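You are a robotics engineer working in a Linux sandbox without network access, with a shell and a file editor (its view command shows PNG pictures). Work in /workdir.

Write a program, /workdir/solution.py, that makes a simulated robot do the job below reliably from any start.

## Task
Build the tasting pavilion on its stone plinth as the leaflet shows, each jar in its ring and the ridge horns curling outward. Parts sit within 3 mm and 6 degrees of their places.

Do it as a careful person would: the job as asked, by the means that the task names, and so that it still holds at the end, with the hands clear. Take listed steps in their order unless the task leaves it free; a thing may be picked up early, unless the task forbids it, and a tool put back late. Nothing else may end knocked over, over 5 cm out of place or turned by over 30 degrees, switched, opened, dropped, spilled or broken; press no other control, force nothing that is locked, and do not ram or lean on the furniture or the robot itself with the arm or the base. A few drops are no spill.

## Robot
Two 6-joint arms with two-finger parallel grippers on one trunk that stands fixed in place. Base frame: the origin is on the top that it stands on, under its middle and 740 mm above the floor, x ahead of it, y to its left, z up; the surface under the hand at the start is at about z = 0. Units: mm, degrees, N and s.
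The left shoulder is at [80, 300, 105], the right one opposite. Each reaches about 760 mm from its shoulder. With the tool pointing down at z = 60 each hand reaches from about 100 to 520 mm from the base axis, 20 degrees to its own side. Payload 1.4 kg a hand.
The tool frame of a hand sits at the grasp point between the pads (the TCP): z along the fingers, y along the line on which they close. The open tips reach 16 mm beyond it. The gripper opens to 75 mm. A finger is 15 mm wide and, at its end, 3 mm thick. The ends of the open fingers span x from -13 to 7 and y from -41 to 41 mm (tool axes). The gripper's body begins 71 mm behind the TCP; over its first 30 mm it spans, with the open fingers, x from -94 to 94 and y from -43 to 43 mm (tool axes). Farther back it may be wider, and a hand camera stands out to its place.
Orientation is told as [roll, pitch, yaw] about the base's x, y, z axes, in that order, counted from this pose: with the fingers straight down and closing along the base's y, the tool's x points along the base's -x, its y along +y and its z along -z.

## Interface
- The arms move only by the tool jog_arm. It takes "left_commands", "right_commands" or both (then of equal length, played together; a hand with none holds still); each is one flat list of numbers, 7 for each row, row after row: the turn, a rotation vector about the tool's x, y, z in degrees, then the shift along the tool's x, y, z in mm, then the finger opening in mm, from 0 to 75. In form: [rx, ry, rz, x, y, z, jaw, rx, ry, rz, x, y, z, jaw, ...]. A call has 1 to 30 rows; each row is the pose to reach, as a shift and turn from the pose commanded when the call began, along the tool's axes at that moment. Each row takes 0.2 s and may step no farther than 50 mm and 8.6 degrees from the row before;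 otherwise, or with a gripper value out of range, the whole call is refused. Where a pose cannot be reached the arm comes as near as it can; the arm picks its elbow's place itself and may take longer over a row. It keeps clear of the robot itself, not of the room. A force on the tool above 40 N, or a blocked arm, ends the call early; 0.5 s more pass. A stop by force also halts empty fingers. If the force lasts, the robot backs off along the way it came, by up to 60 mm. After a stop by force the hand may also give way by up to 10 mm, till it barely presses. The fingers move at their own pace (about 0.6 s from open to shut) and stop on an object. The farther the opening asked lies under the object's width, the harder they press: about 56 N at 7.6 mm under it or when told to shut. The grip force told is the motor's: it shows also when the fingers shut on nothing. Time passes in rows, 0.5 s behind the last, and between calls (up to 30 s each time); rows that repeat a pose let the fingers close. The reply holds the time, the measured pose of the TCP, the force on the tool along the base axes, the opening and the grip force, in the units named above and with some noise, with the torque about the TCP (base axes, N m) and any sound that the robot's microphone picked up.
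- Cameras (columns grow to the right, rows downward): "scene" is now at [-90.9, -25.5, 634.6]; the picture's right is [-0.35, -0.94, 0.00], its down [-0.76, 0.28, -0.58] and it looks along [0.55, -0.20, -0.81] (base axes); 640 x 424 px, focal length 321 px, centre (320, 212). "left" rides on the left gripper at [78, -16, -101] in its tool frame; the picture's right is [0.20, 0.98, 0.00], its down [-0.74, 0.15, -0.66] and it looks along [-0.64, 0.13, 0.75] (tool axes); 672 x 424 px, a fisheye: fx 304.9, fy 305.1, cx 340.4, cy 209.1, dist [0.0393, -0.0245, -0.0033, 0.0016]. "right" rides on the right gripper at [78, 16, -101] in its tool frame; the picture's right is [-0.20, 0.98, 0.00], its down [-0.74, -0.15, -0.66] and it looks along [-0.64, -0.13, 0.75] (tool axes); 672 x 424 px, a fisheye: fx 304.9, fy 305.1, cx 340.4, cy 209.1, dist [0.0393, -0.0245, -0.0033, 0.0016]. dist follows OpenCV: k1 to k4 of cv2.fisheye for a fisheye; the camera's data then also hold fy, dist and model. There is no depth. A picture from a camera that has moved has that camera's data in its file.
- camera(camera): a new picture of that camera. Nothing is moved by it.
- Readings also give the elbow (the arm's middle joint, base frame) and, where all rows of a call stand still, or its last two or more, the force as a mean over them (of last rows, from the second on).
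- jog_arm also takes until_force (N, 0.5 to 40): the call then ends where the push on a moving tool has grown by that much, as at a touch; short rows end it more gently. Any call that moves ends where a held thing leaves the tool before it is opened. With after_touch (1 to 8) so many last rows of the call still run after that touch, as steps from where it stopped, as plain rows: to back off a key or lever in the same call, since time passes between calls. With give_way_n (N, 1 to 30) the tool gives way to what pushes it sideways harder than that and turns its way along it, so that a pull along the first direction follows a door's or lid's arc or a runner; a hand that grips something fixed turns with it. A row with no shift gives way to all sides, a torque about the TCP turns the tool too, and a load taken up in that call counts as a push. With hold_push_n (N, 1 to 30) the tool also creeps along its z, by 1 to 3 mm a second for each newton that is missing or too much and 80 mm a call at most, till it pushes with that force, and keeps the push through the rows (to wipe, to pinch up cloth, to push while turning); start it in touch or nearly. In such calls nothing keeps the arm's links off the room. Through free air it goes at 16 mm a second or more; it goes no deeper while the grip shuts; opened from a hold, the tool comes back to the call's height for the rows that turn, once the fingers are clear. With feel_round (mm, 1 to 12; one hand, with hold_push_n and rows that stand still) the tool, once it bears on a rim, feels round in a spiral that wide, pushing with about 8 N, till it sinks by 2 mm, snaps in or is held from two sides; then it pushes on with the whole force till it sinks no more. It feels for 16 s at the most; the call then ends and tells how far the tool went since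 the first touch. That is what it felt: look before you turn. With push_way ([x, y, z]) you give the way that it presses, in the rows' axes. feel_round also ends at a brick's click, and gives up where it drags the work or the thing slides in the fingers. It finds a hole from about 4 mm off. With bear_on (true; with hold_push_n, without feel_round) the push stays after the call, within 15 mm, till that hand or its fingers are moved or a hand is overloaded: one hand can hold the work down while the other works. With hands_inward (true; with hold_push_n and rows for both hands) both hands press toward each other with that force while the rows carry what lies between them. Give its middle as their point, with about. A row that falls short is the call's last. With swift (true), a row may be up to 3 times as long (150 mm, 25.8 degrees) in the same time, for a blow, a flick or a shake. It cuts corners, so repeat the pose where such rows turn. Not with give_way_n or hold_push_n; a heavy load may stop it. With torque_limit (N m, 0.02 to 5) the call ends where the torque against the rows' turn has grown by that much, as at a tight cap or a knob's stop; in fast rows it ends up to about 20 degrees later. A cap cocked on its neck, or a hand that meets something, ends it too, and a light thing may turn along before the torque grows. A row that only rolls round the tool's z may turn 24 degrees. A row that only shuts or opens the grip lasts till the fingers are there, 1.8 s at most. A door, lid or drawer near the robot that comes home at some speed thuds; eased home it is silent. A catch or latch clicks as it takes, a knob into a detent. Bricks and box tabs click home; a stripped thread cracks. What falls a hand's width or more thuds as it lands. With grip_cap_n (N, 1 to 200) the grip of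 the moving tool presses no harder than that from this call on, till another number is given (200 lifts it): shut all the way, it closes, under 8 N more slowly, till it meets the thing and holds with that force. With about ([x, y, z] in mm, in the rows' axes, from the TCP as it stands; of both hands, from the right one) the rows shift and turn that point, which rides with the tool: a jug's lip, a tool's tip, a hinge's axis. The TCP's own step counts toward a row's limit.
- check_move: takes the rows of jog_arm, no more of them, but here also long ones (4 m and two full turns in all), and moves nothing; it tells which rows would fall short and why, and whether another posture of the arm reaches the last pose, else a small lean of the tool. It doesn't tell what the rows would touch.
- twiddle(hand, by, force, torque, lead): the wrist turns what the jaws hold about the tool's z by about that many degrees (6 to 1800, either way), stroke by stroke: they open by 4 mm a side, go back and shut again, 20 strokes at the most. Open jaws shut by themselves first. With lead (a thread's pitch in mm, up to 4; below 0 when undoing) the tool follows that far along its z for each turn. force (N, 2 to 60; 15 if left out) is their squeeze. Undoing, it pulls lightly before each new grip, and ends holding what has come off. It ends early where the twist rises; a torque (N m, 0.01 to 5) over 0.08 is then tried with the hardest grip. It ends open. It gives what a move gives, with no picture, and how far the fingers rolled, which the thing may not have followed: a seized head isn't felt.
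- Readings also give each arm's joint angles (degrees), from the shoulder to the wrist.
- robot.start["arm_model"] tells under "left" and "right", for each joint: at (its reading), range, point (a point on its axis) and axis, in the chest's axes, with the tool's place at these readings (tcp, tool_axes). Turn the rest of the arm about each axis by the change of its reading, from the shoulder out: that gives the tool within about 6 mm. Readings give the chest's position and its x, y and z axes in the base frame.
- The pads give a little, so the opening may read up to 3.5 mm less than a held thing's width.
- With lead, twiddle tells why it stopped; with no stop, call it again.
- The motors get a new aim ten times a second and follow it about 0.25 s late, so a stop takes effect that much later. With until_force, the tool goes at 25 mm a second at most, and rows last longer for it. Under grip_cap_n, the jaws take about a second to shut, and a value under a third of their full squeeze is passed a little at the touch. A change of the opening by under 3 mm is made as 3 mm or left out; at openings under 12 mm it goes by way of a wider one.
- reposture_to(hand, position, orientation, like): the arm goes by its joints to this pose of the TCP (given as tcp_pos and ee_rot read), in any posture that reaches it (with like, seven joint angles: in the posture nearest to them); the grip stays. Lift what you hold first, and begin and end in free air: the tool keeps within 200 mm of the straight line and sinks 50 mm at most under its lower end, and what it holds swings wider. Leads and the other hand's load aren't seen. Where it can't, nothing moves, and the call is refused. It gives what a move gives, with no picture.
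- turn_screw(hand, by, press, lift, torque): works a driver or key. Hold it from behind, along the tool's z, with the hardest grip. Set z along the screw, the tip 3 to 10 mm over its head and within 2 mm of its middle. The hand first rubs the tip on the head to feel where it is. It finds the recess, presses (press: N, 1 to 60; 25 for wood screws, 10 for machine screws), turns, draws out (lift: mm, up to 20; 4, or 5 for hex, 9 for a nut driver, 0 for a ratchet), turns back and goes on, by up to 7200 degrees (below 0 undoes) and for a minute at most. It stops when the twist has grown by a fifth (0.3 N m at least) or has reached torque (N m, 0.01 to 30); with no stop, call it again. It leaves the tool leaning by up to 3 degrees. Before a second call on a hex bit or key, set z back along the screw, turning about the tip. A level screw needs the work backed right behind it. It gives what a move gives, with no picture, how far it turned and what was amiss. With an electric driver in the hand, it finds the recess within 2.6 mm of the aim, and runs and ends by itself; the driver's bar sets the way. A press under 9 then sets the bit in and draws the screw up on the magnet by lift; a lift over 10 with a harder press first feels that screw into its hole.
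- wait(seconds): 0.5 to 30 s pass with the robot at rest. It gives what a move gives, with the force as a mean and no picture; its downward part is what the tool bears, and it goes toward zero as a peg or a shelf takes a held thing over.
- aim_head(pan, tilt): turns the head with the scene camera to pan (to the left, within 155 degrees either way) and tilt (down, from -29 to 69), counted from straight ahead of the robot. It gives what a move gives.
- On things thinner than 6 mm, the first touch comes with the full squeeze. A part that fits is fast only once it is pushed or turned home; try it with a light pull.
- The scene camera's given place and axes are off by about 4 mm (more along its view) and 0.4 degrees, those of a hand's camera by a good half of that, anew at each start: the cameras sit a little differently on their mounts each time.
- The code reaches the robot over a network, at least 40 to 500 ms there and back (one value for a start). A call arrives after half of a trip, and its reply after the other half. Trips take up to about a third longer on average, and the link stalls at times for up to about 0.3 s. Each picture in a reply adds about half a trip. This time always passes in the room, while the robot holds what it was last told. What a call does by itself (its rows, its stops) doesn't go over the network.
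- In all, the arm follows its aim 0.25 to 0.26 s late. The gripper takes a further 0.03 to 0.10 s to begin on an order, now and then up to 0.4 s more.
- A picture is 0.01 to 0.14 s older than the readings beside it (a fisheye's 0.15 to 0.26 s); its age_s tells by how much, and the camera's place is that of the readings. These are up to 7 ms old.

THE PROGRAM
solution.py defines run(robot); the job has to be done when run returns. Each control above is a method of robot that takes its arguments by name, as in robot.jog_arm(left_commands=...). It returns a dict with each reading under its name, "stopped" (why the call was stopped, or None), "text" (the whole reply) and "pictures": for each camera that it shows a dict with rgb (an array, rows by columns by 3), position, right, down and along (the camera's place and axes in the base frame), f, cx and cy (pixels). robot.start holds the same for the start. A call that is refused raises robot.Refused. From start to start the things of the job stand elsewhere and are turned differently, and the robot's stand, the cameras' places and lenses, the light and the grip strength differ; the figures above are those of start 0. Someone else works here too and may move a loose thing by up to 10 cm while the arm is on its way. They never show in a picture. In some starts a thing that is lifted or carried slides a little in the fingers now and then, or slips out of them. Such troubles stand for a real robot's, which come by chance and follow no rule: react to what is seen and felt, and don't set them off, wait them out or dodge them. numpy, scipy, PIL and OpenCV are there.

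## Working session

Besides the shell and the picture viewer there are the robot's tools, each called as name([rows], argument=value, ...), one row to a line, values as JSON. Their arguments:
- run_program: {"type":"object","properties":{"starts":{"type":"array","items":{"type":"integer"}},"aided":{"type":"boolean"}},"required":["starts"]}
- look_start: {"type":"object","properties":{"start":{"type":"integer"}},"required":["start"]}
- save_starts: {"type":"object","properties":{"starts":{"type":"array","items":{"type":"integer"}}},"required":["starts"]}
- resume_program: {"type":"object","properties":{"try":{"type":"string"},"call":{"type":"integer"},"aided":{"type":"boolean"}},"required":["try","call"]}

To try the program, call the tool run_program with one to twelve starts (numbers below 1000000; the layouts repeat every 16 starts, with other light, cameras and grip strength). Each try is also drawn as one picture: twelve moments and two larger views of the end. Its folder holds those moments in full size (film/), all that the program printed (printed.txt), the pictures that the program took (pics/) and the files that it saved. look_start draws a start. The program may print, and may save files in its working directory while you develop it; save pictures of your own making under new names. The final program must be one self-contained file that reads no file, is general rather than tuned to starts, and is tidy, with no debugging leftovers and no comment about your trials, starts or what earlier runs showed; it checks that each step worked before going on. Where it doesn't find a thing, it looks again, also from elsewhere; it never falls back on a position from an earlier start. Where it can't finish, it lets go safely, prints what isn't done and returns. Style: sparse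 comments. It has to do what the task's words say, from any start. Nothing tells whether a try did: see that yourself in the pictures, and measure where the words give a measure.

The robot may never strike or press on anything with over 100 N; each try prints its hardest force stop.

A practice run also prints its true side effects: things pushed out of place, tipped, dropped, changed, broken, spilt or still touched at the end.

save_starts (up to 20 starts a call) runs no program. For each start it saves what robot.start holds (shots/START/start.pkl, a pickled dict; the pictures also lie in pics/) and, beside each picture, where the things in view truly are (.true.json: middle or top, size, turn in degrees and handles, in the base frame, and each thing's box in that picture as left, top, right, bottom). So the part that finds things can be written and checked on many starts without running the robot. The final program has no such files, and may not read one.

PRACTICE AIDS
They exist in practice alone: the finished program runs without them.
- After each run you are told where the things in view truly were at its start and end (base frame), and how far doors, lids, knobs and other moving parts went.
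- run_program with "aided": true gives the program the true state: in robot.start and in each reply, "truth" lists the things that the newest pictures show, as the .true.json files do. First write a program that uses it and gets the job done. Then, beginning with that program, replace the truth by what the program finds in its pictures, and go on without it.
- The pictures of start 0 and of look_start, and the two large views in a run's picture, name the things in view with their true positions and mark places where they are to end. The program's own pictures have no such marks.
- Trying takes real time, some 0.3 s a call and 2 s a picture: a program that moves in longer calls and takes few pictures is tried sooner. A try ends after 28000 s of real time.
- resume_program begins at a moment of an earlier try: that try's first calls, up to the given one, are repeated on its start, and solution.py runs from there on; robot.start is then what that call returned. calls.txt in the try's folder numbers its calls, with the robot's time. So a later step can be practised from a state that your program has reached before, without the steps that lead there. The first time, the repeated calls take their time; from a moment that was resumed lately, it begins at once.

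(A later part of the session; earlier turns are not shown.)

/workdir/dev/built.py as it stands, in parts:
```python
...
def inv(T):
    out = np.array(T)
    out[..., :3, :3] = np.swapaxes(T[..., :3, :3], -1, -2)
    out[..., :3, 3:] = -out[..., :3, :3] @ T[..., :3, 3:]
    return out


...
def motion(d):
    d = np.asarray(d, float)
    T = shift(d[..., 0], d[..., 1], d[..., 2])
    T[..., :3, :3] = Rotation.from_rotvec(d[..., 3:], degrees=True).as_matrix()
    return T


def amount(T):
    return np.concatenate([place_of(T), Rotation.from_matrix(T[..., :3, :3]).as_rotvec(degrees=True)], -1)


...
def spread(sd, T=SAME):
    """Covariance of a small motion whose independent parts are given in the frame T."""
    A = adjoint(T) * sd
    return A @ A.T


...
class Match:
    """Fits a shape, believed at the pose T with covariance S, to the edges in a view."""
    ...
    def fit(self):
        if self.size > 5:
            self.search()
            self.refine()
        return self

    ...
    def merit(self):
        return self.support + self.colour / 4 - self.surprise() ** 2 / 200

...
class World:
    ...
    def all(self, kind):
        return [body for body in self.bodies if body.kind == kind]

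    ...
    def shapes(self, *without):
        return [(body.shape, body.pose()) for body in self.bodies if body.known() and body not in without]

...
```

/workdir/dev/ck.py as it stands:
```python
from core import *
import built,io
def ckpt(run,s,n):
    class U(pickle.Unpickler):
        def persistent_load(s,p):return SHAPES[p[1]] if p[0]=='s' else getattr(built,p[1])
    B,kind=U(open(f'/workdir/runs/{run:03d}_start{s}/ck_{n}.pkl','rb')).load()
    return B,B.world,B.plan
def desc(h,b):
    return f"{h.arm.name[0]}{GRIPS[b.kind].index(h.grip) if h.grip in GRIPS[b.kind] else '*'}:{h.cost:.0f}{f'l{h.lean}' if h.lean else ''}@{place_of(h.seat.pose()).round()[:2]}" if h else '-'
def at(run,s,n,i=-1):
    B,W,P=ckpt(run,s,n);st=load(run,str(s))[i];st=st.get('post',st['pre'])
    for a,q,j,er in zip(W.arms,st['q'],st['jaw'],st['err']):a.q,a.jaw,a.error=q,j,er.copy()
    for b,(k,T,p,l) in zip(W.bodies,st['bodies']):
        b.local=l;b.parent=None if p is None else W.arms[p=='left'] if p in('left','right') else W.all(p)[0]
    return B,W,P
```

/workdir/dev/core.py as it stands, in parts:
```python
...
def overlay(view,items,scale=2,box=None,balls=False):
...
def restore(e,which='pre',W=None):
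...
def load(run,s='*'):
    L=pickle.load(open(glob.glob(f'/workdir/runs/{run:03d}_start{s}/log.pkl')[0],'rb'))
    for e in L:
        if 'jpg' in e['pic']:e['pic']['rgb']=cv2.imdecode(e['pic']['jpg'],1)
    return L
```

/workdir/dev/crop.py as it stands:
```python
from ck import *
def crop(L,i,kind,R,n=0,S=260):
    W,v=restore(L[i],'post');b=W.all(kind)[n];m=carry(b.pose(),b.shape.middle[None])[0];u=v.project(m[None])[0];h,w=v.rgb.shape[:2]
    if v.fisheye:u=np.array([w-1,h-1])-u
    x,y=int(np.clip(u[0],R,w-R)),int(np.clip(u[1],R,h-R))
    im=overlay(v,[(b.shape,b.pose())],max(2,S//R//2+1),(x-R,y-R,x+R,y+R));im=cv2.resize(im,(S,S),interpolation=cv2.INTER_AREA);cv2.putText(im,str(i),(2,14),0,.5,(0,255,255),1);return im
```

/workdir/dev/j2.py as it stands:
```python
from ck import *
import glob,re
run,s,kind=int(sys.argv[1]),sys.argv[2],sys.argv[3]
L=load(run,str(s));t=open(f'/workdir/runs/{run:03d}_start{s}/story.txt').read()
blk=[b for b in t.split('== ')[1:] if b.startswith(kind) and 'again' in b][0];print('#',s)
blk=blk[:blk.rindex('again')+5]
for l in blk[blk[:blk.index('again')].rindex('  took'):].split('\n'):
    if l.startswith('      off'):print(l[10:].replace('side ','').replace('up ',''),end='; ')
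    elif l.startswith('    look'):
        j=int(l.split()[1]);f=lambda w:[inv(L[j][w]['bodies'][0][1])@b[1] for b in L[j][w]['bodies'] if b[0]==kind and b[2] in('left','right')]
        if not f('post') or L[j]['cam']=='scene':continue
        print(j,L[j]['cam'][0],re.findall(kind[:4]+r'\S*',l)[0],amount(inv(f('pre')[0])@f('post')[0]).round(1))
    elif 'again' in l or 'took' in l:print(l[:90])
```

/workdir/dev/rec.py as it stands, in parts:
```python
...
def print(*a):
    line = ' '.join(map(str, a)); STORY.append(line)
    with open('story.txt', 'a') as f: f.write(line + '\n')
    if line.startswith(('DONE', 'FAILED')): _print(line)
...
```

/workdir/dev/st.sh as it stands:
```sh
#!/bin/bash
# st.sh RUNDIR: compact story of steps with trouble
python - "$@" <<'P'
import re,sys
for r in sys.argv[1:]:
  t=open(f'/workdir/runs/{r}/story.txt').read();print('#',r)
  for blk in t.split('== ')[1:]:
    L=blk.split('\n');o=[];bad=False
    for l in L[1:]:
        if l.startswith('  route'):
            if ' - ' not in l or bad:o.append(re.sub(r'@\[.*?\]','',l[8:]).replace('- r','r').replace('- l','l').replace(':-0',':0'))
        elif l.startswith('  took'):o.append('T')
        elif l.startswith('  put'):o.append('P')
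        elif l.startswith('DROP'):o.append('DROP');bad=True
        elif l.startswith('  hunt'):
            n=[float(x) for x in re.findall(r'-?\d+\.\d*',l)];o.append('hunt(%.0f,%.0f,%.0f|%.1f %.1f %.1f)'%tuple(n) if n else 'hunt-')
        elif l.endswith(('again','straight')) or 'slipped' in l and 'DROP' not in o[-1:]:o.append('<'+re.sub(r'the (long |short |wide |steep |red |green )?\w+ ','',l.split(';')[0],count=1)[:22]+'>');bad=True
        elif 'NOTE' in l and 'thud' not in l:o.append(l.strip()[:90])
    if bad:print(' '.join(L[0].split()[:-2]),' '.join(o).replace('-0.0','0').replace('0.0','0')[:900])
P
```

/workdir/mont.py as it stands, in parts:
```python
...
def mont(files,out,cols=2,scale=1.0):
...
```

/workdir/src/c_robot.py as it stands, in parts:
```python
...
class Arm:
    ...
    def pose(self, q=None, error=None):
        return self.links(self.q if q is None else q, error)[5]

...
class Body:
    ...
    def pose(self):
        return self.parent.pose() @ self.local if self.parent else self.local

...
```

run_program(starts=[50,57,91,84,55,61])

```text
start 50: the program ran to its end; ended at 1927 s after 818 calls; force stops 0; side effects: none; picture: runs/027_start50/film.png
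truly, at the start (base frame, mm): teak post middle [271.0, 175.0, 79.0], turned -89.0 degrees; teak post middle [272.0, 115.0, 79.0], turned -89.0 degrees; teak post middle [273.0, 55.0, 79.0], turned -89.0 degrees; teak post middle [274.0, -5.0, 79.0], turned -89.0 degrees; jam tasting jar middle [570.0, -485.0, 32.0], turned -7.0 degrees; choco tasting jar middle [471.0, -301.0, 32.0], turned -52.0 degrees; long beam middle [346.0, 78.0, 6.0], turned -73.0 degrees; long beam middle [416.0, 82.0, 6.0], turned -89.0 degrees; short beam middle [161.0, -87.0, 6.0], turned -82.0 degrees; short beam middle [358.0, 282.0, 6.0], turned 142.0 degrees; wide roof middle [389.0, -554.0, 31.0], turned 178.0 degrees; steep roof middle [620.0, -349.0, 37.0], turned -52.0 degrees; ridge horn middle [223.0, 34.0, 27.0], turned -89.0 degrees; ridge horn middle [224.0, -21.0, 27.0], turned -89.0 degrees; tasting sign middle [219.0, 144.0, 35.0], turned -89.0 degrees; stone plinth middle [307.0, -200.0, 21.0], turned -90.0 degrees
truly, at the end (base frame, mm): teak post middle [272.0, -130.0, 89.0], turned -180.0 degrees; teak post middle [272.0, -270.0, 89.0], turned -180.0 degrees; teak post middle [368.0, -130.0, 89.0], turned -180.0 degrees; teak post middle [368.0, -270.0, 89.0], turned 180.0 degrees; jam tasting jar middle [319.0, -172.0, 52.0], turned 35.0 degrees; choco tasting jar middle [320.0, -226.0, 52.0], turned -40.0 degrees; long beam middle [369.0, -200.0, 141.0], turned -90.0 degrees; long beam middle [272.0, -200.0, 141.0], turned -90.0 degrees; wide roof middle [321.0, -200.0, 168.0], turned -90.0 degrees; steep roof middle [320.0, -200.0, 224.0], turned -90.0 degrees; ridge horn middle [320.0, -170.0, 266.0], turned 89.0 degrees; ridge horn middle [320.0, -229.0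, 266.0], turned -88.0 degrees; tasting sign middle [225.0, -200.0, 45.0], turned -90.0 degrees
DONE 818 1925.9 1651 ['The pavilion is built.']

start 57: the program ran to its end; ended at 1726 s after 770 calls; force stops 0; side effects: none; picture: runs/027_start57/film.png
truly, at the start (base frame, mm): teak post middle [251.0, 180.0, 79.0], turned -110.0 degrees; teak post middle [231.0, 124.0, 79.0], turned -110.0 degrees; teak post middle [211.0, 67.0, 79.0], turned -110.0 degrees; teak post middle [191.0, 11.0, 79.0], turned -110.0 degrees; jam tasting jar middle [433.0, -509.0, 32.0], turned 42.0 degrees; choco tasting jar middle [413.0, -413.0, 32.0], turned 22.0 degrees; long beam middle [308.0, 122.0, 6.0], turned -91.0 degrees; long beam middle [354.0, 50.0, 6.0], turned -94.0 degrees; short beam middle [397.0, 127.0, 6.0], turned -89.0 degrees; short beam middle [454.0, 3.0, 6.0], turned 94.0 degrees; wide roof middle [231.0, -523.0, 31.0], turned -100.0 degrees; steep roof middle [469.0, -256.0, 37.0], turned -141.0 degrees; ridge horn middle [157.0, 65.0, 27.0], turned -110.0 degrees; ridge horn middle [138.0, 13.0, 27.0], turned -110.0 degrees; tasting sign middle [191.0, 170.0, 35.0], turned -110.0 degrees; stone plinth middle [257.0, -200.0, 21.0], turned -90.0 degrees
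truly, at the end (base frame, mm): teak post middle [222.0, -130.0, 89.0], turned -180.0 degrees; teak post middle [222.0, -270.0, 89.0], turned -180.0 degrees; teak post middle [318.0, -130.0, 89.0], turned -180.0 degrees; teak post middle [318.0, -270.0, 89.0], turned -180.0 degrees; jam tasting jar middle [270.0, -172.0, 52.0], turned 116.0 degrees; choco tasting jar middle [271.0, -227.0, 52.0], turned 98.0 degrees; long beam middle [222.0, -200.0, 141.0], turned -90.0 degrees; long beam middle [318.0, -200.0, 141.0], turned -90.0 degrees; wide roof middle [271.0, -200.0, 168.0], turned -90.0 degrees; steep roof middle [271.0, -199.0, 224.0], turned -90.0 degrees; ridge horn middle [271.0, -229.0, 266.0], turned -95.0 degrees; ridge horn middle [271.0, -170.0, 266.0], turned 90.0 degrees; tasting sign middle [175.0, -199.0, 45.0], turned -90.0 degrees
DONE 770 1725.8 1458 ['The pavilion is built.']

start 91: the program ran to its end; ended at 1533 s after 771 calls; force stops 0; side effects: none; picture: runs/027_start91/film.png
truly, at the start (base frame, mm): teak post middle [255.0, 172.0, 79.0], turned -91.0 degrees; teak post middle [253.0, 112.0, 79.0], turned -91.0 degrees; teak post middle [252.0, 52.0, 79.0], turned -91.0 degrees; teak post middle [250.0, -8.0, 79.0], turned -91.0 degrees; jam tasting jar middle [318.0, -431.0, 32.0], turned -128.0 degrees; choco tasting jar middle [468.0, -570.0, 32.0], turned 58.0 degrees; long beam middle [304.0, 39.0, 6.0], turned -91.0 degrees; long beam middle [103.0, -100.0, 6.0], turned 106.0 degrees; short beam middle [350.0, 154.0, 6.0], turned -87.0 degrees; short beam middle [498.0, -264.0, 6.0], turned -158.0 degrees; wide roof middle [144.0, -545.0, 31.0], turned -12.0 degrees; steep roof middle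 [445.0, -381.0, 37.0], turned -118.0 degrees; ridge horn middle [201.0, 33.0, 27.0], turned -91.0 degrees; ridge horn middle [200.0, -22.0, 27.0], turned -91.0 degrees; tasting sign middle [201.0, 143.0, 35.0], turned -91.0 degrees; leaflet middle [485.0, 132.0, 133.0], turned -92.0 degrees
truly, at the end (base frame, mm): teak post middle [222.0, -180.0, 89.0], turned 180.0 degrees; teak post middle [222.0, -320.0, 89.0], turned 90.0 degrees; teak post middle [318.0, -320.0, 89.0], turned -180.0 degrees; jam tasting jar middle [270.0, -222.0, 52.0], turned -99.0 degrees; choco tasting jar middle [270.0, -277.0, 52.0], turned 134.0 degrees; long beam middle [222.0, -249.0, 141.0], turned 90.0 degrees; short beam middle [270.0, -179.0, 153.0], turned 180.0 degrees; short beam middle [270.0, -320.0, 153.0], turned 180.0 degrees; wide roof middle [270.0, -251.0, 168.0], turned 90.0 degrees; steep roof middle [271.0, -250.0, 224.0], turned 90.0 degrees; ridge horn middle [271.0, -280.0, 266.0], turned -87.0 degrees; ridge horn middle [271.0, -221.0, 266.0], turned 91.0 degrees; tasting sign middle [175.0, -251.0, 45.0], turned -90.0 degrees
DONE 771 1532.8 1369 ['The pavilion is built.']

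start 84: the program ran to its end; ended at 1600 s after 713 calls; force stops 0; side effects: none; picture: runs/027_start84/film.png
truly, at the start (base frame, mm): teak post middle [265.0, 108.0, 79.0], turned -92.0 degrees; teak post middle [263.0, 48.0, 79.0], turned -92.0 degrees; teak post middle [261.0, -12.0, 79.0], turned -92.0 degrees; teak post middle [260.0, -72.0, 79.0], turned -92.0 degrees; jam tasting jar middle [539.0, -675.0, 32.0], turned -168.0 degrees; choco tasting jar middle [547.0, -493.0, 32.0], turned 117.0 degrees; long beam middle [391.0, 15.0, 6.0], turned 72.0 degrees; long beam middle [221.0, 251.0, 6.0], turned -163.0 degrees; short beam middle [455.0, 35.0, 6.0], turned -89.0 degrees; short beam middle [511.0, 88.0, 6.0], turned -90.0 degrees; wide roof middle [324.0, -594.0, 31.0], turned -61.0 degrees; steep roof middle [501.0, -251.0, 37.0], turned -159.0 degrees; ridge horn middle [211.0, -31.0, 27.0], turned -92.0 degrees; ridge horn middle [209.0, -86.0, 27.0], turned -92.0 degrees; tasting sign middle [211.0, 80.0, 35.0], turned -92.0 degrees; stone plinth middle [307.0, -250.0, 21.0], turned -90.0 degrees
truly, at the end (base frame, mm): teak post middle [272.0, -180.0, 89.0], turned -180.0 degrees; teak post middle [272.0, -320.0, 89.0], turned -180.0 degrees; teak post middle [368.0, -320.0, 89.0], turned -180.0 degrees; jam tasting jar middle [319.0, -222.0, 52.0], turned -124.0 degrees; choco tasting jar middle [320.0, -276.0, 52.0], turned 149.0 degrees; long beam middle [272.0, -250.0, 141.0], turned 90.0 degrees; short beam middle [321.0, -321.0, 153.0], turned 180.0 degrees; short beam middle [320.0, -180.0, 153.0], turned 180.0 degrees; wide roof middle [320.0, -251.0, 168.0], turned -90.0 degrees; steep roof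 middle [320.0, -251.0, 224.0], turned -90.0 degrees; ridge horn middle [320.0, -222.0, 266.0], turned 91.0 degrees; ridge horn middle [321.0, -281.0, 266.0], turned -91.0 degrees; tasting sign middle [225.0, -249.0, 45.0], turned -90.0 degrees
DONE 713 1599.0 1366 ['The pavilion is built.']

start 55: the program ran to its end; ended at 1701 s after 699 calls; force stops 0; side effects: none; picture: runs/027_start55/film.png
truly, at the start (base frame, mm): teak post middle [307.0, 142.0, 79.0], turned -89.0 degrees; teak post middle [308.0, 82.0, 79.0], turned -89.0 degrees; teak post middle [309.0, 22.0, 79.0], turned -89.0 degrees; teak post middle [310.0, -38.0, 79.0], turned -89.0 degrees; jam tasting jar middle [550.0, -585.0, 32.0], turned 60.0 degrees; choco tasting jar middle [393.0, -639.0, 32.0], turned 21.0 degrees; long beam middle [364.0, -5.0, 6.0], turned -86.0 degrees; long beam middle [423.0, -21.0, 6.0], turned -89.0 degrees; short beam middle [473.0, -45.0, 6.0], turned -101.0 degrees; short beam middle [524.0, 9.0, 6.0], turned 89.0 degrees; wide roof middle [234.0, -629.0, 31.0], turned 0.0 degrees; steep roof middle [546.0, -342.0, 37.0], turned 36.0 degrees; ridge horn middle [260.0, 0.0, 27.0], turned -89.0 degrees; ridge horn middle [261.0, -55.0, 27.0], turned -89.0 degrees; tasting sign middle [254.0, 110.0, 35.0], turned -89.0 degrees; stone plinth middle [307.0, -300.0, 21.0], turned -90.0 degrees
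truly, at the end (base frame, mm): teak post middle [272.0, -230.0, 89.0], turned -180.0 degrees; teak post middle [272.0, -370.0, 89.0], turned 90.0 degrees; teak post middle [368.0, -230.0, 89.0], turned -180.0 degrees; jam tasting jar middle [319.0, -272.0, 52.0], turned 77.0 degrees; choco tasting jar middle [321.0, -326.0, 52.0], turned 83.0 degrees; long beam middle [369.0, -301.0, 141.0], turned 90.0 degrees; long beam middle [272.0, -300.0, 141.0], turned 90.0 degrees; short beam middle [320.0, -230.0, 153.0], turned 0.0 degrees; wide roof middle [320.0, -300.0, 168.0], turned 90.0 degrees; steep roof middle [320.0, -300.0, 224.0], turned 90.0 degrees; ridge horn middle [320.0, -329.0, 266.0], turned -89.0 degrees; ridge horn middle [321.0, -271.0, 266.0], turned 90.0 degrees; tasting sign middle [225.0, -300.0, 45.0], turned -90.0 degrees
DONE 699 1700.6 1458 ['The pavilion is built.']

start 61: the program ran to its end; ended at 1835 s after 748 calls; force stops 0; side effects: none; picture: runs/027_start61/film.png
truly, at the start (base frame, mm): teak post middle [285.0, 125.0, 79.0], turned -91.0 degrees; teak post middle [285.0, 65.0, 79.0], turned -91.0 degrees; teak post middle [284.0, 5.0, 79.0], turned -91.0 degrees; teak post middle [283.0, -55.0, 79.0], turned -91.0 degrees; jam tasting jar middle [482.0, -523.0, 32.0], turned 82.0 degrees; choco tasting jar middle [620.0, -355.0, 32.0], turned 72.0 degrees; long beam middle [347.0, -3.0, 6.0], turned -92.0 degrees; long beam middle [145.0, 43.0, 6.0], turned -115.0 degrees; short beam middle [434.0, 48.0, 6.0], turned 128.0 degrees; short beam middle [488.0, -113.0, 6.0], turned -102.0 degrees; wide roof middle [208.0, -578.0, 31.0], turned 1.0 degrees; steep roof middle [572.0, -669.0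, 37.0], turned -100.0 degrees; ridge horn middle [234.0, -15.0, 27.0], turned -91.0 degrees; ridge horn middle [233.0, -70.0, 27.0], turned -91.0 degrees; tasting sign middle [232.0, 96.0, 35.0], turned -91.0 degrees; stone plinth middle [307.0, -300.0, 21.0], turned -90.0 degrees
truly, at the end (base frame, mm): teak post middle [272.0, -230.0, 89.0], turned 180.0 degrees; teak post middle [272.0, -370.0, 89.0], turned -180.0 degrees; teak post middle [368.0, -230.0, 89.0], turned -180.0 degrees; teak post middle [368.0, -370.0, 89.0], turned -179.0 degrees; jam tasting jar middle [319.0, -272.0, 52.0], turned 122.0 degrees; choco tasting jar middle [321.0, -327.0, 52.0], turned 86.0 degrees; long beam middle [272.0, -300.0, 141.0], turned 90.0 degrees; long beam middle [368.0, -300.0, 141.0], turned 90.0 degrees; short beam middle [321.0, -229.0, 153.0], turned 0.0 degrees; short beam middle [321.0, -370.0, 153.0], turned -180.0 degrees; wide roof middle [320.0, -300.0, 168.0], turned 90.0 degrees; steep roof middle [320.0, -299.0, 224.0], turned -90.0 degrees; ridge horn middle [320.0, -270.0, 266.0], turned 90.0 degrees; ridge horn middle [321.0, -329.0, 266.0], turned -87.0 degrees; tasting sign middle [225.0, -300.0, 45.0], turned -90.0 degrees
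DONE 748 1833.9 1573 ['The pavilion is built.']
```

```bash
cd /workdir/dev && ./st.sh 027_start{50,57,91,84,55,61}; grep -H "trued\|askew\|leans" ../runs/027*/story.txt | sed 's/..\/runs\/027_//;s/\/story.txt://' | awk '{gsub(/\[|\]/," ");print $1,$2,$8,$14}' | tr '\n' ';'
```

```text
# 027_start50
# 027_start57
red jar n42 r2:-1 r2:0 <is not where it was> r2:-1 r2:0 T r*:0 P
wide roof n432 r4:0 r4:1 T <does not lie in the fi> r*:3 <does not lie in the fi> r*:5 <does not lie in the fi> r*:5 NOTE 466 jog_arm None ["right hand out of reach, approached as far as the arm can: row 1 ( P r5:0 r5:1 T r*:1 P
horn n584 l5:0 l5:0 r5:1 r5:-1 l16:4 l16:5 T P l15:4 l15:10 T P <a horn is askew> P <a horn is askew> P
# 027_start91
wide roof n426 r4:0 r4:1 T <does not lie in the fi> r*:3 P
sign n718 l24:2 l24:4l23 T <does not lie in the fi> l*:5l23 P
# 027_start84
long beam n309 l23:7 l23:6l4 NOTE 318 jog_arm None ["left hand out of reach, approached as far as the arm can: row 7 (r <fell short> l27:0 l27:0 l15:5 l15:4 T l*:0 l15:5 l15:4 P l15:6 l15:5 T l*:0 P
# 027_start55
long beam n304 r27:0 r27:7l6 T NOTE 344 jog_arm None ['right hand out of reach, approached as far as the arm can: row 5 ( <did not go in> r*:8l6 P
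# 027_start61
horn n524 r12:7 r12:3 <missed the horn> r13:7 r13:3 <is not where it was> hunt(247,-70,15|-0.4 -0.1 0.9) r11:3 r11:4 T r*:1 P
horn n591 r1:0 r1:0 r16:3 r16:5 T <did not go in> r*:2 r16:3 r16:5 P r16:4 r16:6 T r*:1 P
start50 trued 0.24 2.43;start50 trued -0.02 2.19;start55 trued 1.97 0.45;start55 trued 1.09 0.35;start57a horn  ;start57a horn  ;start57 trued -1.73 -0.27;start57 trued -2.31 -0.3;start61 trued 3.37 -1.68;start61 trued 1.61 -0.82;start84 trued 0.15 0.12;start84 trued 0.21 0.43;start91 trued 2.16 -0.66;start91 trued 1.88 0.43;
```

```bash
cd /workdir/dev && python h3.py 27 57 | sed 's/ est\[[^]]* \([-0-9.]*\) *\]/ =\1/g' | tail -32; python j2.py 27 57 "wide roof"; python j2.py 27 91 "wide roof"; python j2.py 27 91 sign; grep -h NOTE ../runs/027*/story.txt | cut -c1-200
```

```text
# 57
202 h1 r 44 0.68g -6.0±1.4 d176 [-9 -2  4] =-2.3
221 h1 l 45 0.75g -4.6±1.1 d207 [-7  4  6] =-3.6
222 h1 l 50 0.74g -5.1±1.0 d162 [-8  4  5] =-4.1
224 h1 l 51 0.75g -5.0±1.0 d154 [-8  5  4] =-4.4
225 h1 r 44 0.67- -4.1±0.6 d136 [-4 -9  2] =
226 h1 l 50 0.76g -5.4±1.0 d151 [-8  5  3] =-4.1
227 h0 l 40 0.75g -0.5±1.6 d185 [ 8 -2  5] =-0.6 | h1 l 45 0.74g -4.2±1.2 d202 [-8  5  4] =-4.2
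229 h0 r 35 0.76- -0.4±1.2 d230 [6 7 1] =-0.3 | h1 r 40 0.67- -3.0±1.3 d196 [-8 -6  2] =-4.1
230 h0 l 34 0.74g -3.3±0.9 d211 [ -1 -10   0] =-0.7 | h1 l 16 0.78g -3.0±1.2 d259 [ 1 10  0] =
231 h0 l 32 0.74- -1.4±0.9 d198 [ -1 -10   0] =-0.8
a horn is askew; setting it straight
233 h0 r 44 0.70g 1.5±1.5 d194 [9 3 3] =-0.6 | h1 r 39 0.74g -1.1±1.8 d185 [-9 -1  3] =-3.8
234 h0 r 48 0.70g 0.6±1.2 d163 [9 3 3] =-0.4 | h1 r 40 0.62g 0.4±1.6 d155 [-10   0   3] =-3.7
235 h0 r 45 0.74g 0.1±1.4 d196 [9 4 3] =-0.4 | h1 r 39 0.74g 4.8±1.7 d184 [-9 -1  3] =3.8
236 h0 r 44 0.71g -1.3±1.3 d194 [9 4 1] =-0.5 | h1 r 39 0.78g 5.5±1.4 d178 [-10  -2   1] =4.9
237 h0 l 28 0.76g -5.5±0.9 d199 [-2 -9 -4] =-0.5
238 h0 l 33 0.73- 0.2±0.9 d197 [  1 -10   0] =-0.5 | h1 l 14 0.79- 2.1±1.1 d245 [ 0 10  0] =4.9
a horn is askew; setting it straight
240 h0 r 44 0.74g -1.4±1.3 d202 [9 4 3] =-0.6 | h1 r 42 0.67g 0.5±1.6 d186 [-9 -2  3] =3.9
241 h0 r 48 0.73g -0.5±1.1 d168 [9 4 2] =-0.6 | h1 r 44 0.67g -0.8±1.2 d155 [-10  -1   3] =3.4
242 h0 r 44 0.71g 2.3±1.4 d195 [9 3 3] =-0.5 | h1 r 42 0.74g 0.5±1.5 d184 [-9 -1  3] =0.4
243 h0 r 43 0.76g -0.7±1.1 d204 [7 6 2] =-0.5 | h1 r 44 0.75g -4.1±1.1 d177 [-9 -5  3] =-2.2
244 h0 l 29 0.76- 1.3±0.9 d204 [  1 -10  -1] =-0.3 | h1 l 13 0.74- 2.6±1.2 d251 [-1 10 -1] =-1.2
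245 h0 l 29 0.74g 0.6±1.0 d212 [  2 -10  -1] =-0.3 | h1 l 18 0.74g -0.8±1.3 d259 [-1 10 -1] =-1.7
  trued [ 0.22  0.33 -0.01  0.25 -0.16 -1.73] [-0.27  0.   -0.03  0.34  0.09 -0.27]
251 h0 l 29 0.79g -1.3±1.2 d235 [ 8 -5 -4] =-0.3 | h1 l 21 0.76g -3.8±1.6 d263 [-7  6 -3] =
256 h0 l 17 0.79g 0.4±1.4 d246 [ 7 -5 -5] =-0.3 | h1 l 17 0.78g -6.0±1.7 d273 [-6  6 -5] =-2.5
258 h0 l 26 0.78g 0.0±1.1 d232 [  1 -10  -1] =-0.2
260 h0 l 32 0.77- -1.2±0.9 d192 [ 1 -9 -3] =-0.3
  trued [ 0.25  0.44  0.01  0.25 -0.23 -2.31] [-0.29 -0.14 -0.03  0.36  0.1  -0.3 ]
# 57
  took wide roof 15.0 in hand [-1.34 -0.74  0.22  0.35  0.17 -0.2 ]
156 r wide!(342,0.26,0.78,1.2) [ 0. -0.  0.  0.  0.  0.]
157 r wide!(341,0.26,0.77,1.8) [0. 0. 0. 0. 0. 0.]
the wide roof does not lie in the fingers as it did; trying again
158 r wide!(345,0.40,0.87,4.6) [0. 0. 0. 0. 0. 0.]
159 r wide!(344,0.41,0.87,3.8) [0. 0. 0. 0. 0. 0.]
the wide roof does not lie in the fingers as it did; trying again
160 r wide!(344,0.40,0.89,3.8) [0. 0. 0. 0. 0. 0.]
161 r wide!(346,0.41,0.87,2.7) [ 0. -0.  0.  0.  0.  0.]
the wide roof does not lie in the fingers as it did; trying again
# 91
  took wide roof 14.9 in hand [-0.32 -0.73 -0.54  0.24 -0.34 -0.23]
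153 r wide!(337,0.39,0.85,5.2) [0. 0. 0. 0. 0. 0.]
154 r wide!(336,0.36,0.87,4.0) [0. 0. 0. 0. 0. 0.]
the wide roof does not lie in the fingers as it did; trying again
# 91
  took sign 4.1 in hand [-1.37  0.04 -0.48 -0.08  0.25 -0.09]
248 l sign(129,0.55,0.94,1.2) [-2.3 -0.5  0.2  0.   0.1 -0.2]
249 l sign!(128,0.44,0.76,3.2) [-0.  -0.  -0.1 -0.   0.  -0. ]
the sign does not lie in the fingers as it did; trying again
   NOTE 344 jog_arm None ['right hand out of reach, approached as far as the arm can: row 5 (row 5: joint 4 at its end (1 is at the shoulder); short by 6.0 mm and 0.0 degrees)', "right joints allow a 
   NOTE 466 jog_arm None ["right hand out of reach, approached as far as the arm can: row 1 (row 1: the arm can't take that pose from this posture; short by 0.0 mm and 3.0 degrees)", "right joints all
   NOTE 318 jog_arm None ["left hand out of reach, approached as far as the arm can: row 7 (row 7: the arm would meet the robot's body; short by 5.0 mm and 0.0 degrees)", "left joints allow a turn abo
```

```bash
cd /workdir/dev && grep -B3 "took wide" ../runs/027_start57/story.txt | cut -c1-120; cat > h5.py <<'E'
from crop import *
o=[]
for s,js,k in ('57',(155,157),'wide roof'),('91',(154,),'wide roof'),('91',(249,),'sign'):
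    L=load(27,s)
    for j in js:
        W,v=restore(L[j],'post');b=W.all(k)[0];o.append(cv2.resize(overlay(v,[(b.shape,b.pose())],2),None,fx=.45,fy=.45,interpolation=cv2.INTER_AREA))
        a=W.arms[L[j]['cam']=='left'];loc=inv(a.pose())@b.pose()
        S=spread(np.array([5,2,5,5,9,5.]),inv(loc));m=max((Match(v,b.shape,b.pose(),S,v.blockers+W.shapes(b)).fit() for _ in range(4)),key=lambda m:m.merit());print(j,m.support,amount(loc@motion(m.move)@inv(loc)))
mont(o,'../v/a.png',2)
E
python h5.py
```

```text
      off h0.0: side 3.80 up 17.49
      off h0.0: side 3.26 up 30.06
    look 155 n445 right wide(346,0.76,0.86,3.9)
  took wide roof 15.0 in hand [-1.34 -0.74  0.22  0.35  0.17 -0.2 ]
--
      off h0.0: side 9.27 up 14.40
      off h0.0: side 8.44 up 31.72
    look 169 n479 right wide(337,0.76,0.87,2.4)
  took wide roof 14.7 in hand [ 0.38 -0.72 -0.9  -0.06  0.26 -0.16]
155 0.7585080436883643 [-0.05 -0.09 -0.12  0.03 -0.01 -0.04]
157 0.7423156853986175 [ 2.29  0.29  5.37  2.34  2.4  -1.03]
154 0.7496479587258859 [ 1.15  0.09  2.17  1.02  0.51 -0.36]
249 0.6267548019214914 [ 5.73 -0.26  2.31 -0.06  2.86 -0.04]
```

View /workdir/v/a.png

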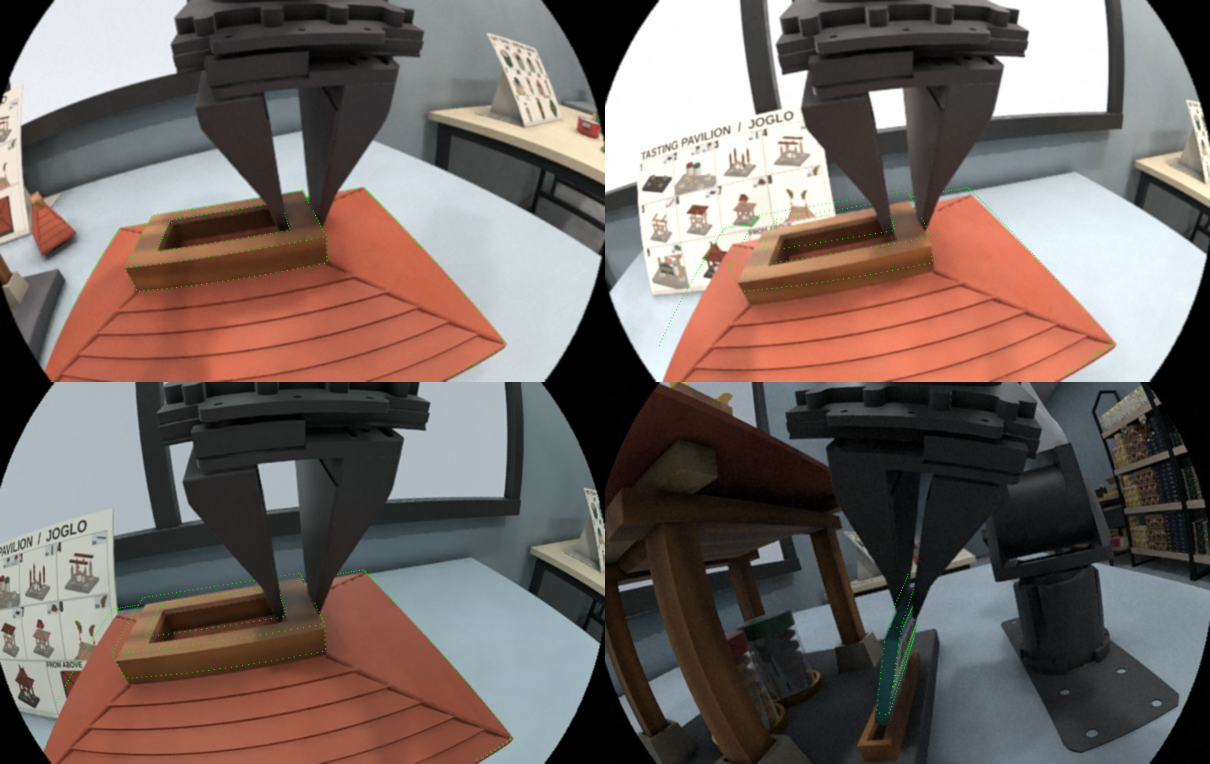

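```bash
cd /workdir && ls && wc -l src/*.py && cat mk.sh && cat src/c_robot.py
```

```text
dev
mk.sh
mont.py
pics
rs.sh
runs
shots
solution.py
src
start0
v
   211 src/a_geometry.py
   227 src/b_parts.py
   269 src/c_robot.py
   379 src/d_vision.py
   207 src/e_world.py
   349 src/f_plan.py
   127 src/g_act.py
   555 src/h_build.py
  2324 total
#!/bin/bash
cd /workdir; cat src/[a-z]_*.py dev/rec.py dev/$1.py > solution.py; python -m pyflakes solution.py 2>/dev/null | head; python -c "import solution"
# ---------------------------------------------------------------- robot model

LIMITS = np.array([[-148, 173], [-88, 118], [2, 175], [-88, 88], [2, 178], [-118, 118]], float)
MOUNTS = {'right': motion([78.4, 16, -100.9, -29.53, -36.3, 96.8]),
          'left': motion([77.1, -17, -100.4, -34.35, -27.99, 74.7])}
SIGHT = turn(Y, -36)
FINGER = np.array([[(-68.8, 3.2, -56.6), (6.4, 3.2, -54), (6.4, 24.7, -54), (-68.8, 5.2, -56.6)],
                   [(-30.8, 1, -14), (6.2, 1, -12.7), (6.2, 7.5, -12.7), (-30.8, 3, -14)],
                   [(-6.3, -.4, 13.6), (6.1, -.4, 14), (6.1, 2.9, 14), (-6.3, 1.6, 13.6)]])
FINGERS = {1: Shape([Loft('dark', FINGER, plain=(0,))], 1.5),
           -1: Shape([Loft('dark', (FINGER * [1, -1, 1])[:, ::-1], plain=(0,))], 1.5)}
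PALM = Shape([Loft('dark', [rect(112, 100, z, -44) for z in (-100, -50)])], 30)


def beads(a, b, radius, gap):
    """Spheres (x, y, z, radius) strung from a to b."""
    count = int(np.ceil(norm(np.subtract(a, b)) / gap)) + 1
    return np.c_[np.linspace(a, b, count), np.broadcast_to(np.linspace(*np.resize(radius, 2), count), count)]


def finger_beads():
    outline = [(7, 3, -54), (7, 1, 15), (-7, 1, 15), (-28, 1.5, -5), (-45, 3, -24),
               (-63, 4, -39), (-80, 5, -47), (-96, 6, -52)]
    lines = list(zip(outline, outline[1:]))
    lines += [((7, 3, 15), (7, 8, -12)), ((7, 8, -12), (7, 25, -54)), ((-3, 3, 15), (-12, 6, -12)),
              ((-12, 6, -12), (-25, 17, -54)), ((-28, 3, -12), (-55, 10, -54)), ((-3, 1, 15), (-35, 3, -54))]
    return np.vstack([beads(a, b, 0, 6) for a, b in lines])


def hand_beads(side):
    rails = [beads((x, -33, z), (x, 33, z), 14, 14) for x in range(-87, 0, 14) for z in (-72, -86)]
    return np.vstack(rails + [beads((-85, -30, -101), (-85, 30, -101), 14, 15),
                              beads((-44, 0, -100), (-44, 0, -166), 35, 18),
                              beads((-15, 0, -121), (70, -8 * side, -121), 14, 12),
                              beads((87, -16 * side, -110), (91, -16 * side, -116), 21, 10)])


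FINGER_BEADS = finger_beads()
LINK_BEADS = [beads((0, 0, 20), (18, 0, 105), (40, 50), 25),
              np.vstack([beads((0, 0, 40), (0, 0, 200), 38, 25), beads((0, 0, 225), (0, 0, 264), 60, 40)]),
              np.vstack([beads((0, 0, 15), (60, 0, 60), 60, 40), beads((60, 0, 60), (245, 0, 60), 42, 30)]),
              np.vstack([beads((45, 0, -74), (80, 0, -74), 37, 18), beads((30, 0, -15), (60, 0, -40), 36, 20)]),
              beads((0, 0, 0), (0, 0, -20), 36, 20)]
MAST = np.vstack([beads((0, 0, 15), (0, 0, 65), 58, 25), beads((0, 0, 90), (-170, 0, 620), 32, 30)])


class Filter:
    """Covariance of all estimated errors. Each member owns a slot and takes its corrections."""

    def __init__(self):
        self.P, self.members = np.zeros((0, 0)), []

    def add(self, member, cov):
        member.filter, member.slot = self, slice(len(self.P), len(self.P) + len(cov))
        self.P = block_diag(self.P, cov)
        self.members.append(member)

    def forget(self, slot, cov, keep=0.):
        self.P[slot] *= keep
        self.P[:, slot] *= keep
        self.P[slot, slot] += (1 - keep ** 2) * cov

    def widen(self, member, block):
        J = np.zeros((6, len(self.P)))
        J[:, member.slot] = block
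        return J

    def update(self, A, S, seen, information):
        B = self.P @ A.T
        change = B @ np.linalg.solve(S, seen)
        self.P = self.P - B @ information @ np.linalg.solve(np.eye(6) + S @ information, B.T)
        self.P = (self.P + self.P.T) / 2
        for member in self.members:
            member.correct(change[member.slot])


class Arm:
    """Joint angles q are the motors' own; `error` leads from them to where the arm truly is."""
    JOINTS, SAG, BASE, LENGTHS, TOOL, MOUNT, LOCAL = (
        slice(0, 6), slice(6, 9), slice(9, 14), slice(14, 16), slice(16, 19), slice(19, 25), slice(25, 31))
    DOUBT = np.array([.8, .8, 1, 2, 2, 4, .1, .15, .4, 30, 30, 30, .35, .5, .5, .5, 1.5, 1, 1.5,
                      2, 2, 3.5, .3, .3, .3, .4, .4, .4, .15, .15, .15])

    def __init__(self, name, kalman):
        self.name, self.side = name, 1 if name == 'left' else -1
        self.error, self.limits = np.zeros(31), LIMITS.copy()
        if name == 'left':
            self.limits[0] = -LIMITS[0, ::-1]
        self.hand = hand_beads(self.side)
        self.hull = np.array([(x, y, z) for x, z in ((-95, -70), (-7, 15)) for y in (-2, 2)] + [(100, 0, -105)])
        self.q = self.aim = self.held = None
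        self.jaw = self.opening = 75.
        self.tints = []
        kalman.add(self, np.diag(self.DOUBT ** 2))
        self.passing = slice(self.slot.stop - 6, self.slot.stop)

    def correct(self, change):
        self.error = self.error + change

    def moved(self, q):
        if self.q is not None:
            self.unsettle(np.exp(-abs(q - self.q).max() / 40))
        self.q = q

    def unsettle(self, keep=0.):
        """Forgets the part of the error that belongs to one posture or to a push on the hand."""
        self.error[self.LOCAL] *= keep
        self.filter.forget(self.passing, np.diag(self.DOUBT[self.LOCAL] ** 2), keep)

    def anchor(self):
        """Where the arm starts, the place of its tool is read about right."""
        A = adjoint(inv(self.pose())) @ self.jacobian()
        self.filter.update(A, A @ self.filter.P @ A.T + 5 * np.eye(6), np.zeros(6), np.diag([99., 99, 99, 0, 0, 0]))

    def strain(self):
        """A wrist that is pushed gives way more than its motors tell."""
        self.filter.P[self.passing, self.passing] += np.diag((4 * self.DOUBT[self.LOCAL]) ** 2)

    def chain(self, q, base=np.zeros(5), lengths=np.zeros(2)):
        q, b, l = (np.moveaxis(np.asarray(v, float), -1, 0) for v in (q, base, lengths))
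        column = shift(60 + b[0], 300 * self.side + b[1], b[2]) @ turn(X, b[3]) @ turn(Y, b[4]) @ turn(Z, q[0])
        upper = column @ shift(20, 0, 105) @ turn(Y, q[1])
        fore = upper @ shift(0, 0, 264 + l[0]) @ turn(Y, q[2] - 90)
        wrist = fore @ shift(245 + l[1], 0, 60) @ turn(Y, q[3] - 90)
        neck = wrist @ shift(0, 0, -74) @ turn(X, 90 - q[4])
        return [column, upper, fore, wrist, neck, neck @ turn(Z, -q[5]) @ shift(-44, 0, -166.3) @ DOWN]

    def links(self, q, error=None):
        e = self.error if error is None else error
        column, upper, fore, wrist, neck, tool = self.chain(q)
        weights = ((place_of(upper) + place_of(fore)) / 2, (place_of(fore) + place_of(wrist)) / 2,
                   place_of(wrist), place_of(wrist @ shift(60, 0, -74)), place_of(tool @ shift(-40, 0, -110)))
        loads = list(zip(weights, (.015, .01, .004, .004, .008)))
        torque = np.stack([sum(w * ((p - place_of(joint)) * column[..., :3, 0]).sum(-1) for p, w in loads[k:])
                           for k, joint in enumerate((upper, fore, wrist))], -1)
        q = q + e[..., self.JOINTS]
        q[..., 1:4] += torque * e[..., self.SAG]
        out = self.chain(q, e[..., self.BASE], e[..., self.LENGTHS])
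        out[5] = out[5] @ shift(*np.moveaxis(e[..., self.TOOL], -1, 0)) @ motion(e[..., self.LOCAL])
        return out

    def pose(self, q=None, error=None):
        return self.links(self.q if q is None else q, error)[5]

    def eye(self, q=None, error=None):
        e = self.error if error is None else error
        return self.pose(q, e) @ MOUNTS[self.name] @ motion(e[..., self.MOUNT])

    def jacobian(self, which=None, q=None):
        T = (which or self.pose)(q, self.error + np.vstack([np.zeros(31), np.eye(31) * .001]))
        return self.filter.widen(self, amount(T[1:] @ inv(T[0])).T / .001)

    def doubt(self, q, body):
        """How little is known of where the tool is beside the body."""
        A = adjoint(inv(self.pose(q))) @ (self.jacobian(q=q) - body.jacobian())
        return np.sqrt(np.diag(A @ self.filter.P @ A.T) @ [1, 1, 1, 4, 4, 4])

    def angles(self, T, offsets=0.):
        """Joint angles at which the pose reads T, and the degrees left to the nearest limit."""
        z = T[..., :3, 2]
        w = place_of(T) - 44 * T[..., :3, 0] - 166.3 * z - [60, 300 * self.side, 105]
        swing = np.arctan2(w[..., 1], w[..., 0])
        c, s = np.cos(swing), np.sin(swing)
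        pitch = np.arctan2(-z[..., 0] * c - z[..., 1] * s, -z[..., 2])
        lean = np.arcsin(np.clip(z[..., 1] * c - z[..., 0] * s, -1, 1))
        r, h = np.hypot(w[..., 0], w[..., 1]) - 20 + 74 * np.sin(pitch), w[..., 2] + 74 * np.cos(pitch)
        fore = np.hypot(245, 60)
        bend = np.arccos(np.clip((r * r + h * h - 264 ** 2 - fore ** 2) / (2 * 264 * fore), -1, 1))
        shoulder = np.arctan2(r, h) - np.arctan2(fore * np.sin(bend), 264 + fore * np.cos(bend))
        elbow = bend + np.arctan2(60, 245)
        rest = inv(turn(Z, np.degrees(swing)) @ turn(Y, np.degrees(pitch)) @ turn(X, np.degrees(lean))) @ T @ DOWN
        q = np.degrees(np.stack([swing, shoulder, elbow, np.pi + pitch - shoulder - elbow, np.pi / 2 - lean,
                                 -np.arctan2(rest[..., 1, 0], rest[..., 0, 0])], -1)) - offsets
        room = np.minimum(q - self.limits[:, 0], self.limits[:, 1] - q).min(-1)
        singular = [(513.5 - np.hypot(r, h)) / 2, 76 - abs(np.degrees(lean)), (np.hypot(w[..., 0], w[..., 1]) - 45) / 3]
        return q, np.min([room, *singular], 0)

    def solve(self, goal, rounds=2):
        """Joint angles at which the tool truly is at the goal."""
        q, room = self.angles(goal, self.error[self.JOINTS])
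        for _ in range(rounds):
            q, room = self.angles(self.chain(q)[5] @ inv(self.pose(q)) @ goal)
        return q, room

    def gripper(self, opening):
        fingers = [(FINGER_BEADS + [0, opening / 2, 0, 0]) * [1, s, 1, 1] for s in (1, -1)]
        return np.vstack(fingers + [self.hand])

    def spheres(self, q=None, opening=None):
        groups = LINK_BEADS + [self.gripper(self.jaw if opening is None else opening)]
        return [(carry(T, g[:, :3]), g[:, 3]) for T, g in zip(self.links(self.q if q is None else q), groups)]


class Head:
    DOUBT = np.array([4, 4, 7, .5, .5, .5])

    def __init__(self, kalman):
        self.name, self.given, self.error, self.tints = 'scene', SAME, np.zeros(6), []
        kalman.add(self, np.diag(self.DOUBT ** 2))

    def correct(self, change):
        self.error = self.error + change

    def eye(self):
        return self.given @ motion(self.error)

    def jacobian(self, which=None):
        return self.filter.widen(self, adjoint(self.eye()))


class Body:
    """A thing on the table, on another body or in a hand."""

    def __init__(self, kind, kalman):
        self.kind, self.shape = kind, SHAPES[kind]
        self.parent = self.local = self.grip = self.bound_for = None
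        self.depth = RACKED[kind][1] if kind in RACKED else 12
        kalman.add(self, np.zeros((6, 6)))

    def put(self, parent, local, sd, about=None):
        """Sets the pose within the parent; sd is given in the parent's frame `about`."""
        self.parent, self.local, self.looks = parent, local, 0
        about = shift(*place_of(local)) if about is None else about
        self.filter.forget(self.slot, spread(np.array(sd), inv(local) @ about))

    def nudge(self, unseen=False):
        """Covariance of a push on the table, a wobble in a seat or a slide in the fingers.

        With `unseen`, only of a slide that the holding hand's own camera could have missed.
        """
        about = shift(*place_of(self.local))
        sd = [5, 5, 0, 0, 0, max(4, 250 / self.shape.radius)] if self.parent is None else [1.5, 1.5, 3, 3, 3, 3]
        if isinstance(self.parent, Arm):
            about, sd = SIGHT, [5, .3, 5, .1, 9, .1]
            if self.kind == 'horn':
                sd = [5, .3, 5, 6, 10, .5] if unseen else [5, 1.5, 5, 10, 10, 8]
        lengthwise = 12 if 'beam' in self.kind and self.parent is None else 0
        return spread(np.array(sd), inv(self.local) @ about) + np.diag([0, lengthwise, 0, 0, 0, 0]) ** 2

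    def loosen(self, share=1., unseen=False):
        self.filter.P[self.slot, self.slot] += share * self.nudge(unseen)
        self.looks = 0

    def correct(self, change):
        if self.local is not None:
            self.local = self.local @ motion(change)

    def pose(self):
        return self.parent.pose() @ self.local if self.parent else self.local

    def centre(self):
        return place_of(self.pose() @ shift(*self.shape.middle))

    def jacobian(self):
        own = self.filter.widen(self, adjoint(self.pose()))
        return own + self.parent.jacobian() if self.parent else own

    def root(self):
        return self.parent.root() if isinstance(self.parent, Body) else self

    def seat(self):
        if isinstance(self.parent, Body):
            return Seat(self.parent, self.local, self.depth)
        return Seat(None, self.pose(), 20 if self.kind == 'post' else 12)

    def known(self):
        return self.local is not None and (not isinstance(self.parent, Body) or self.parent.known())
```

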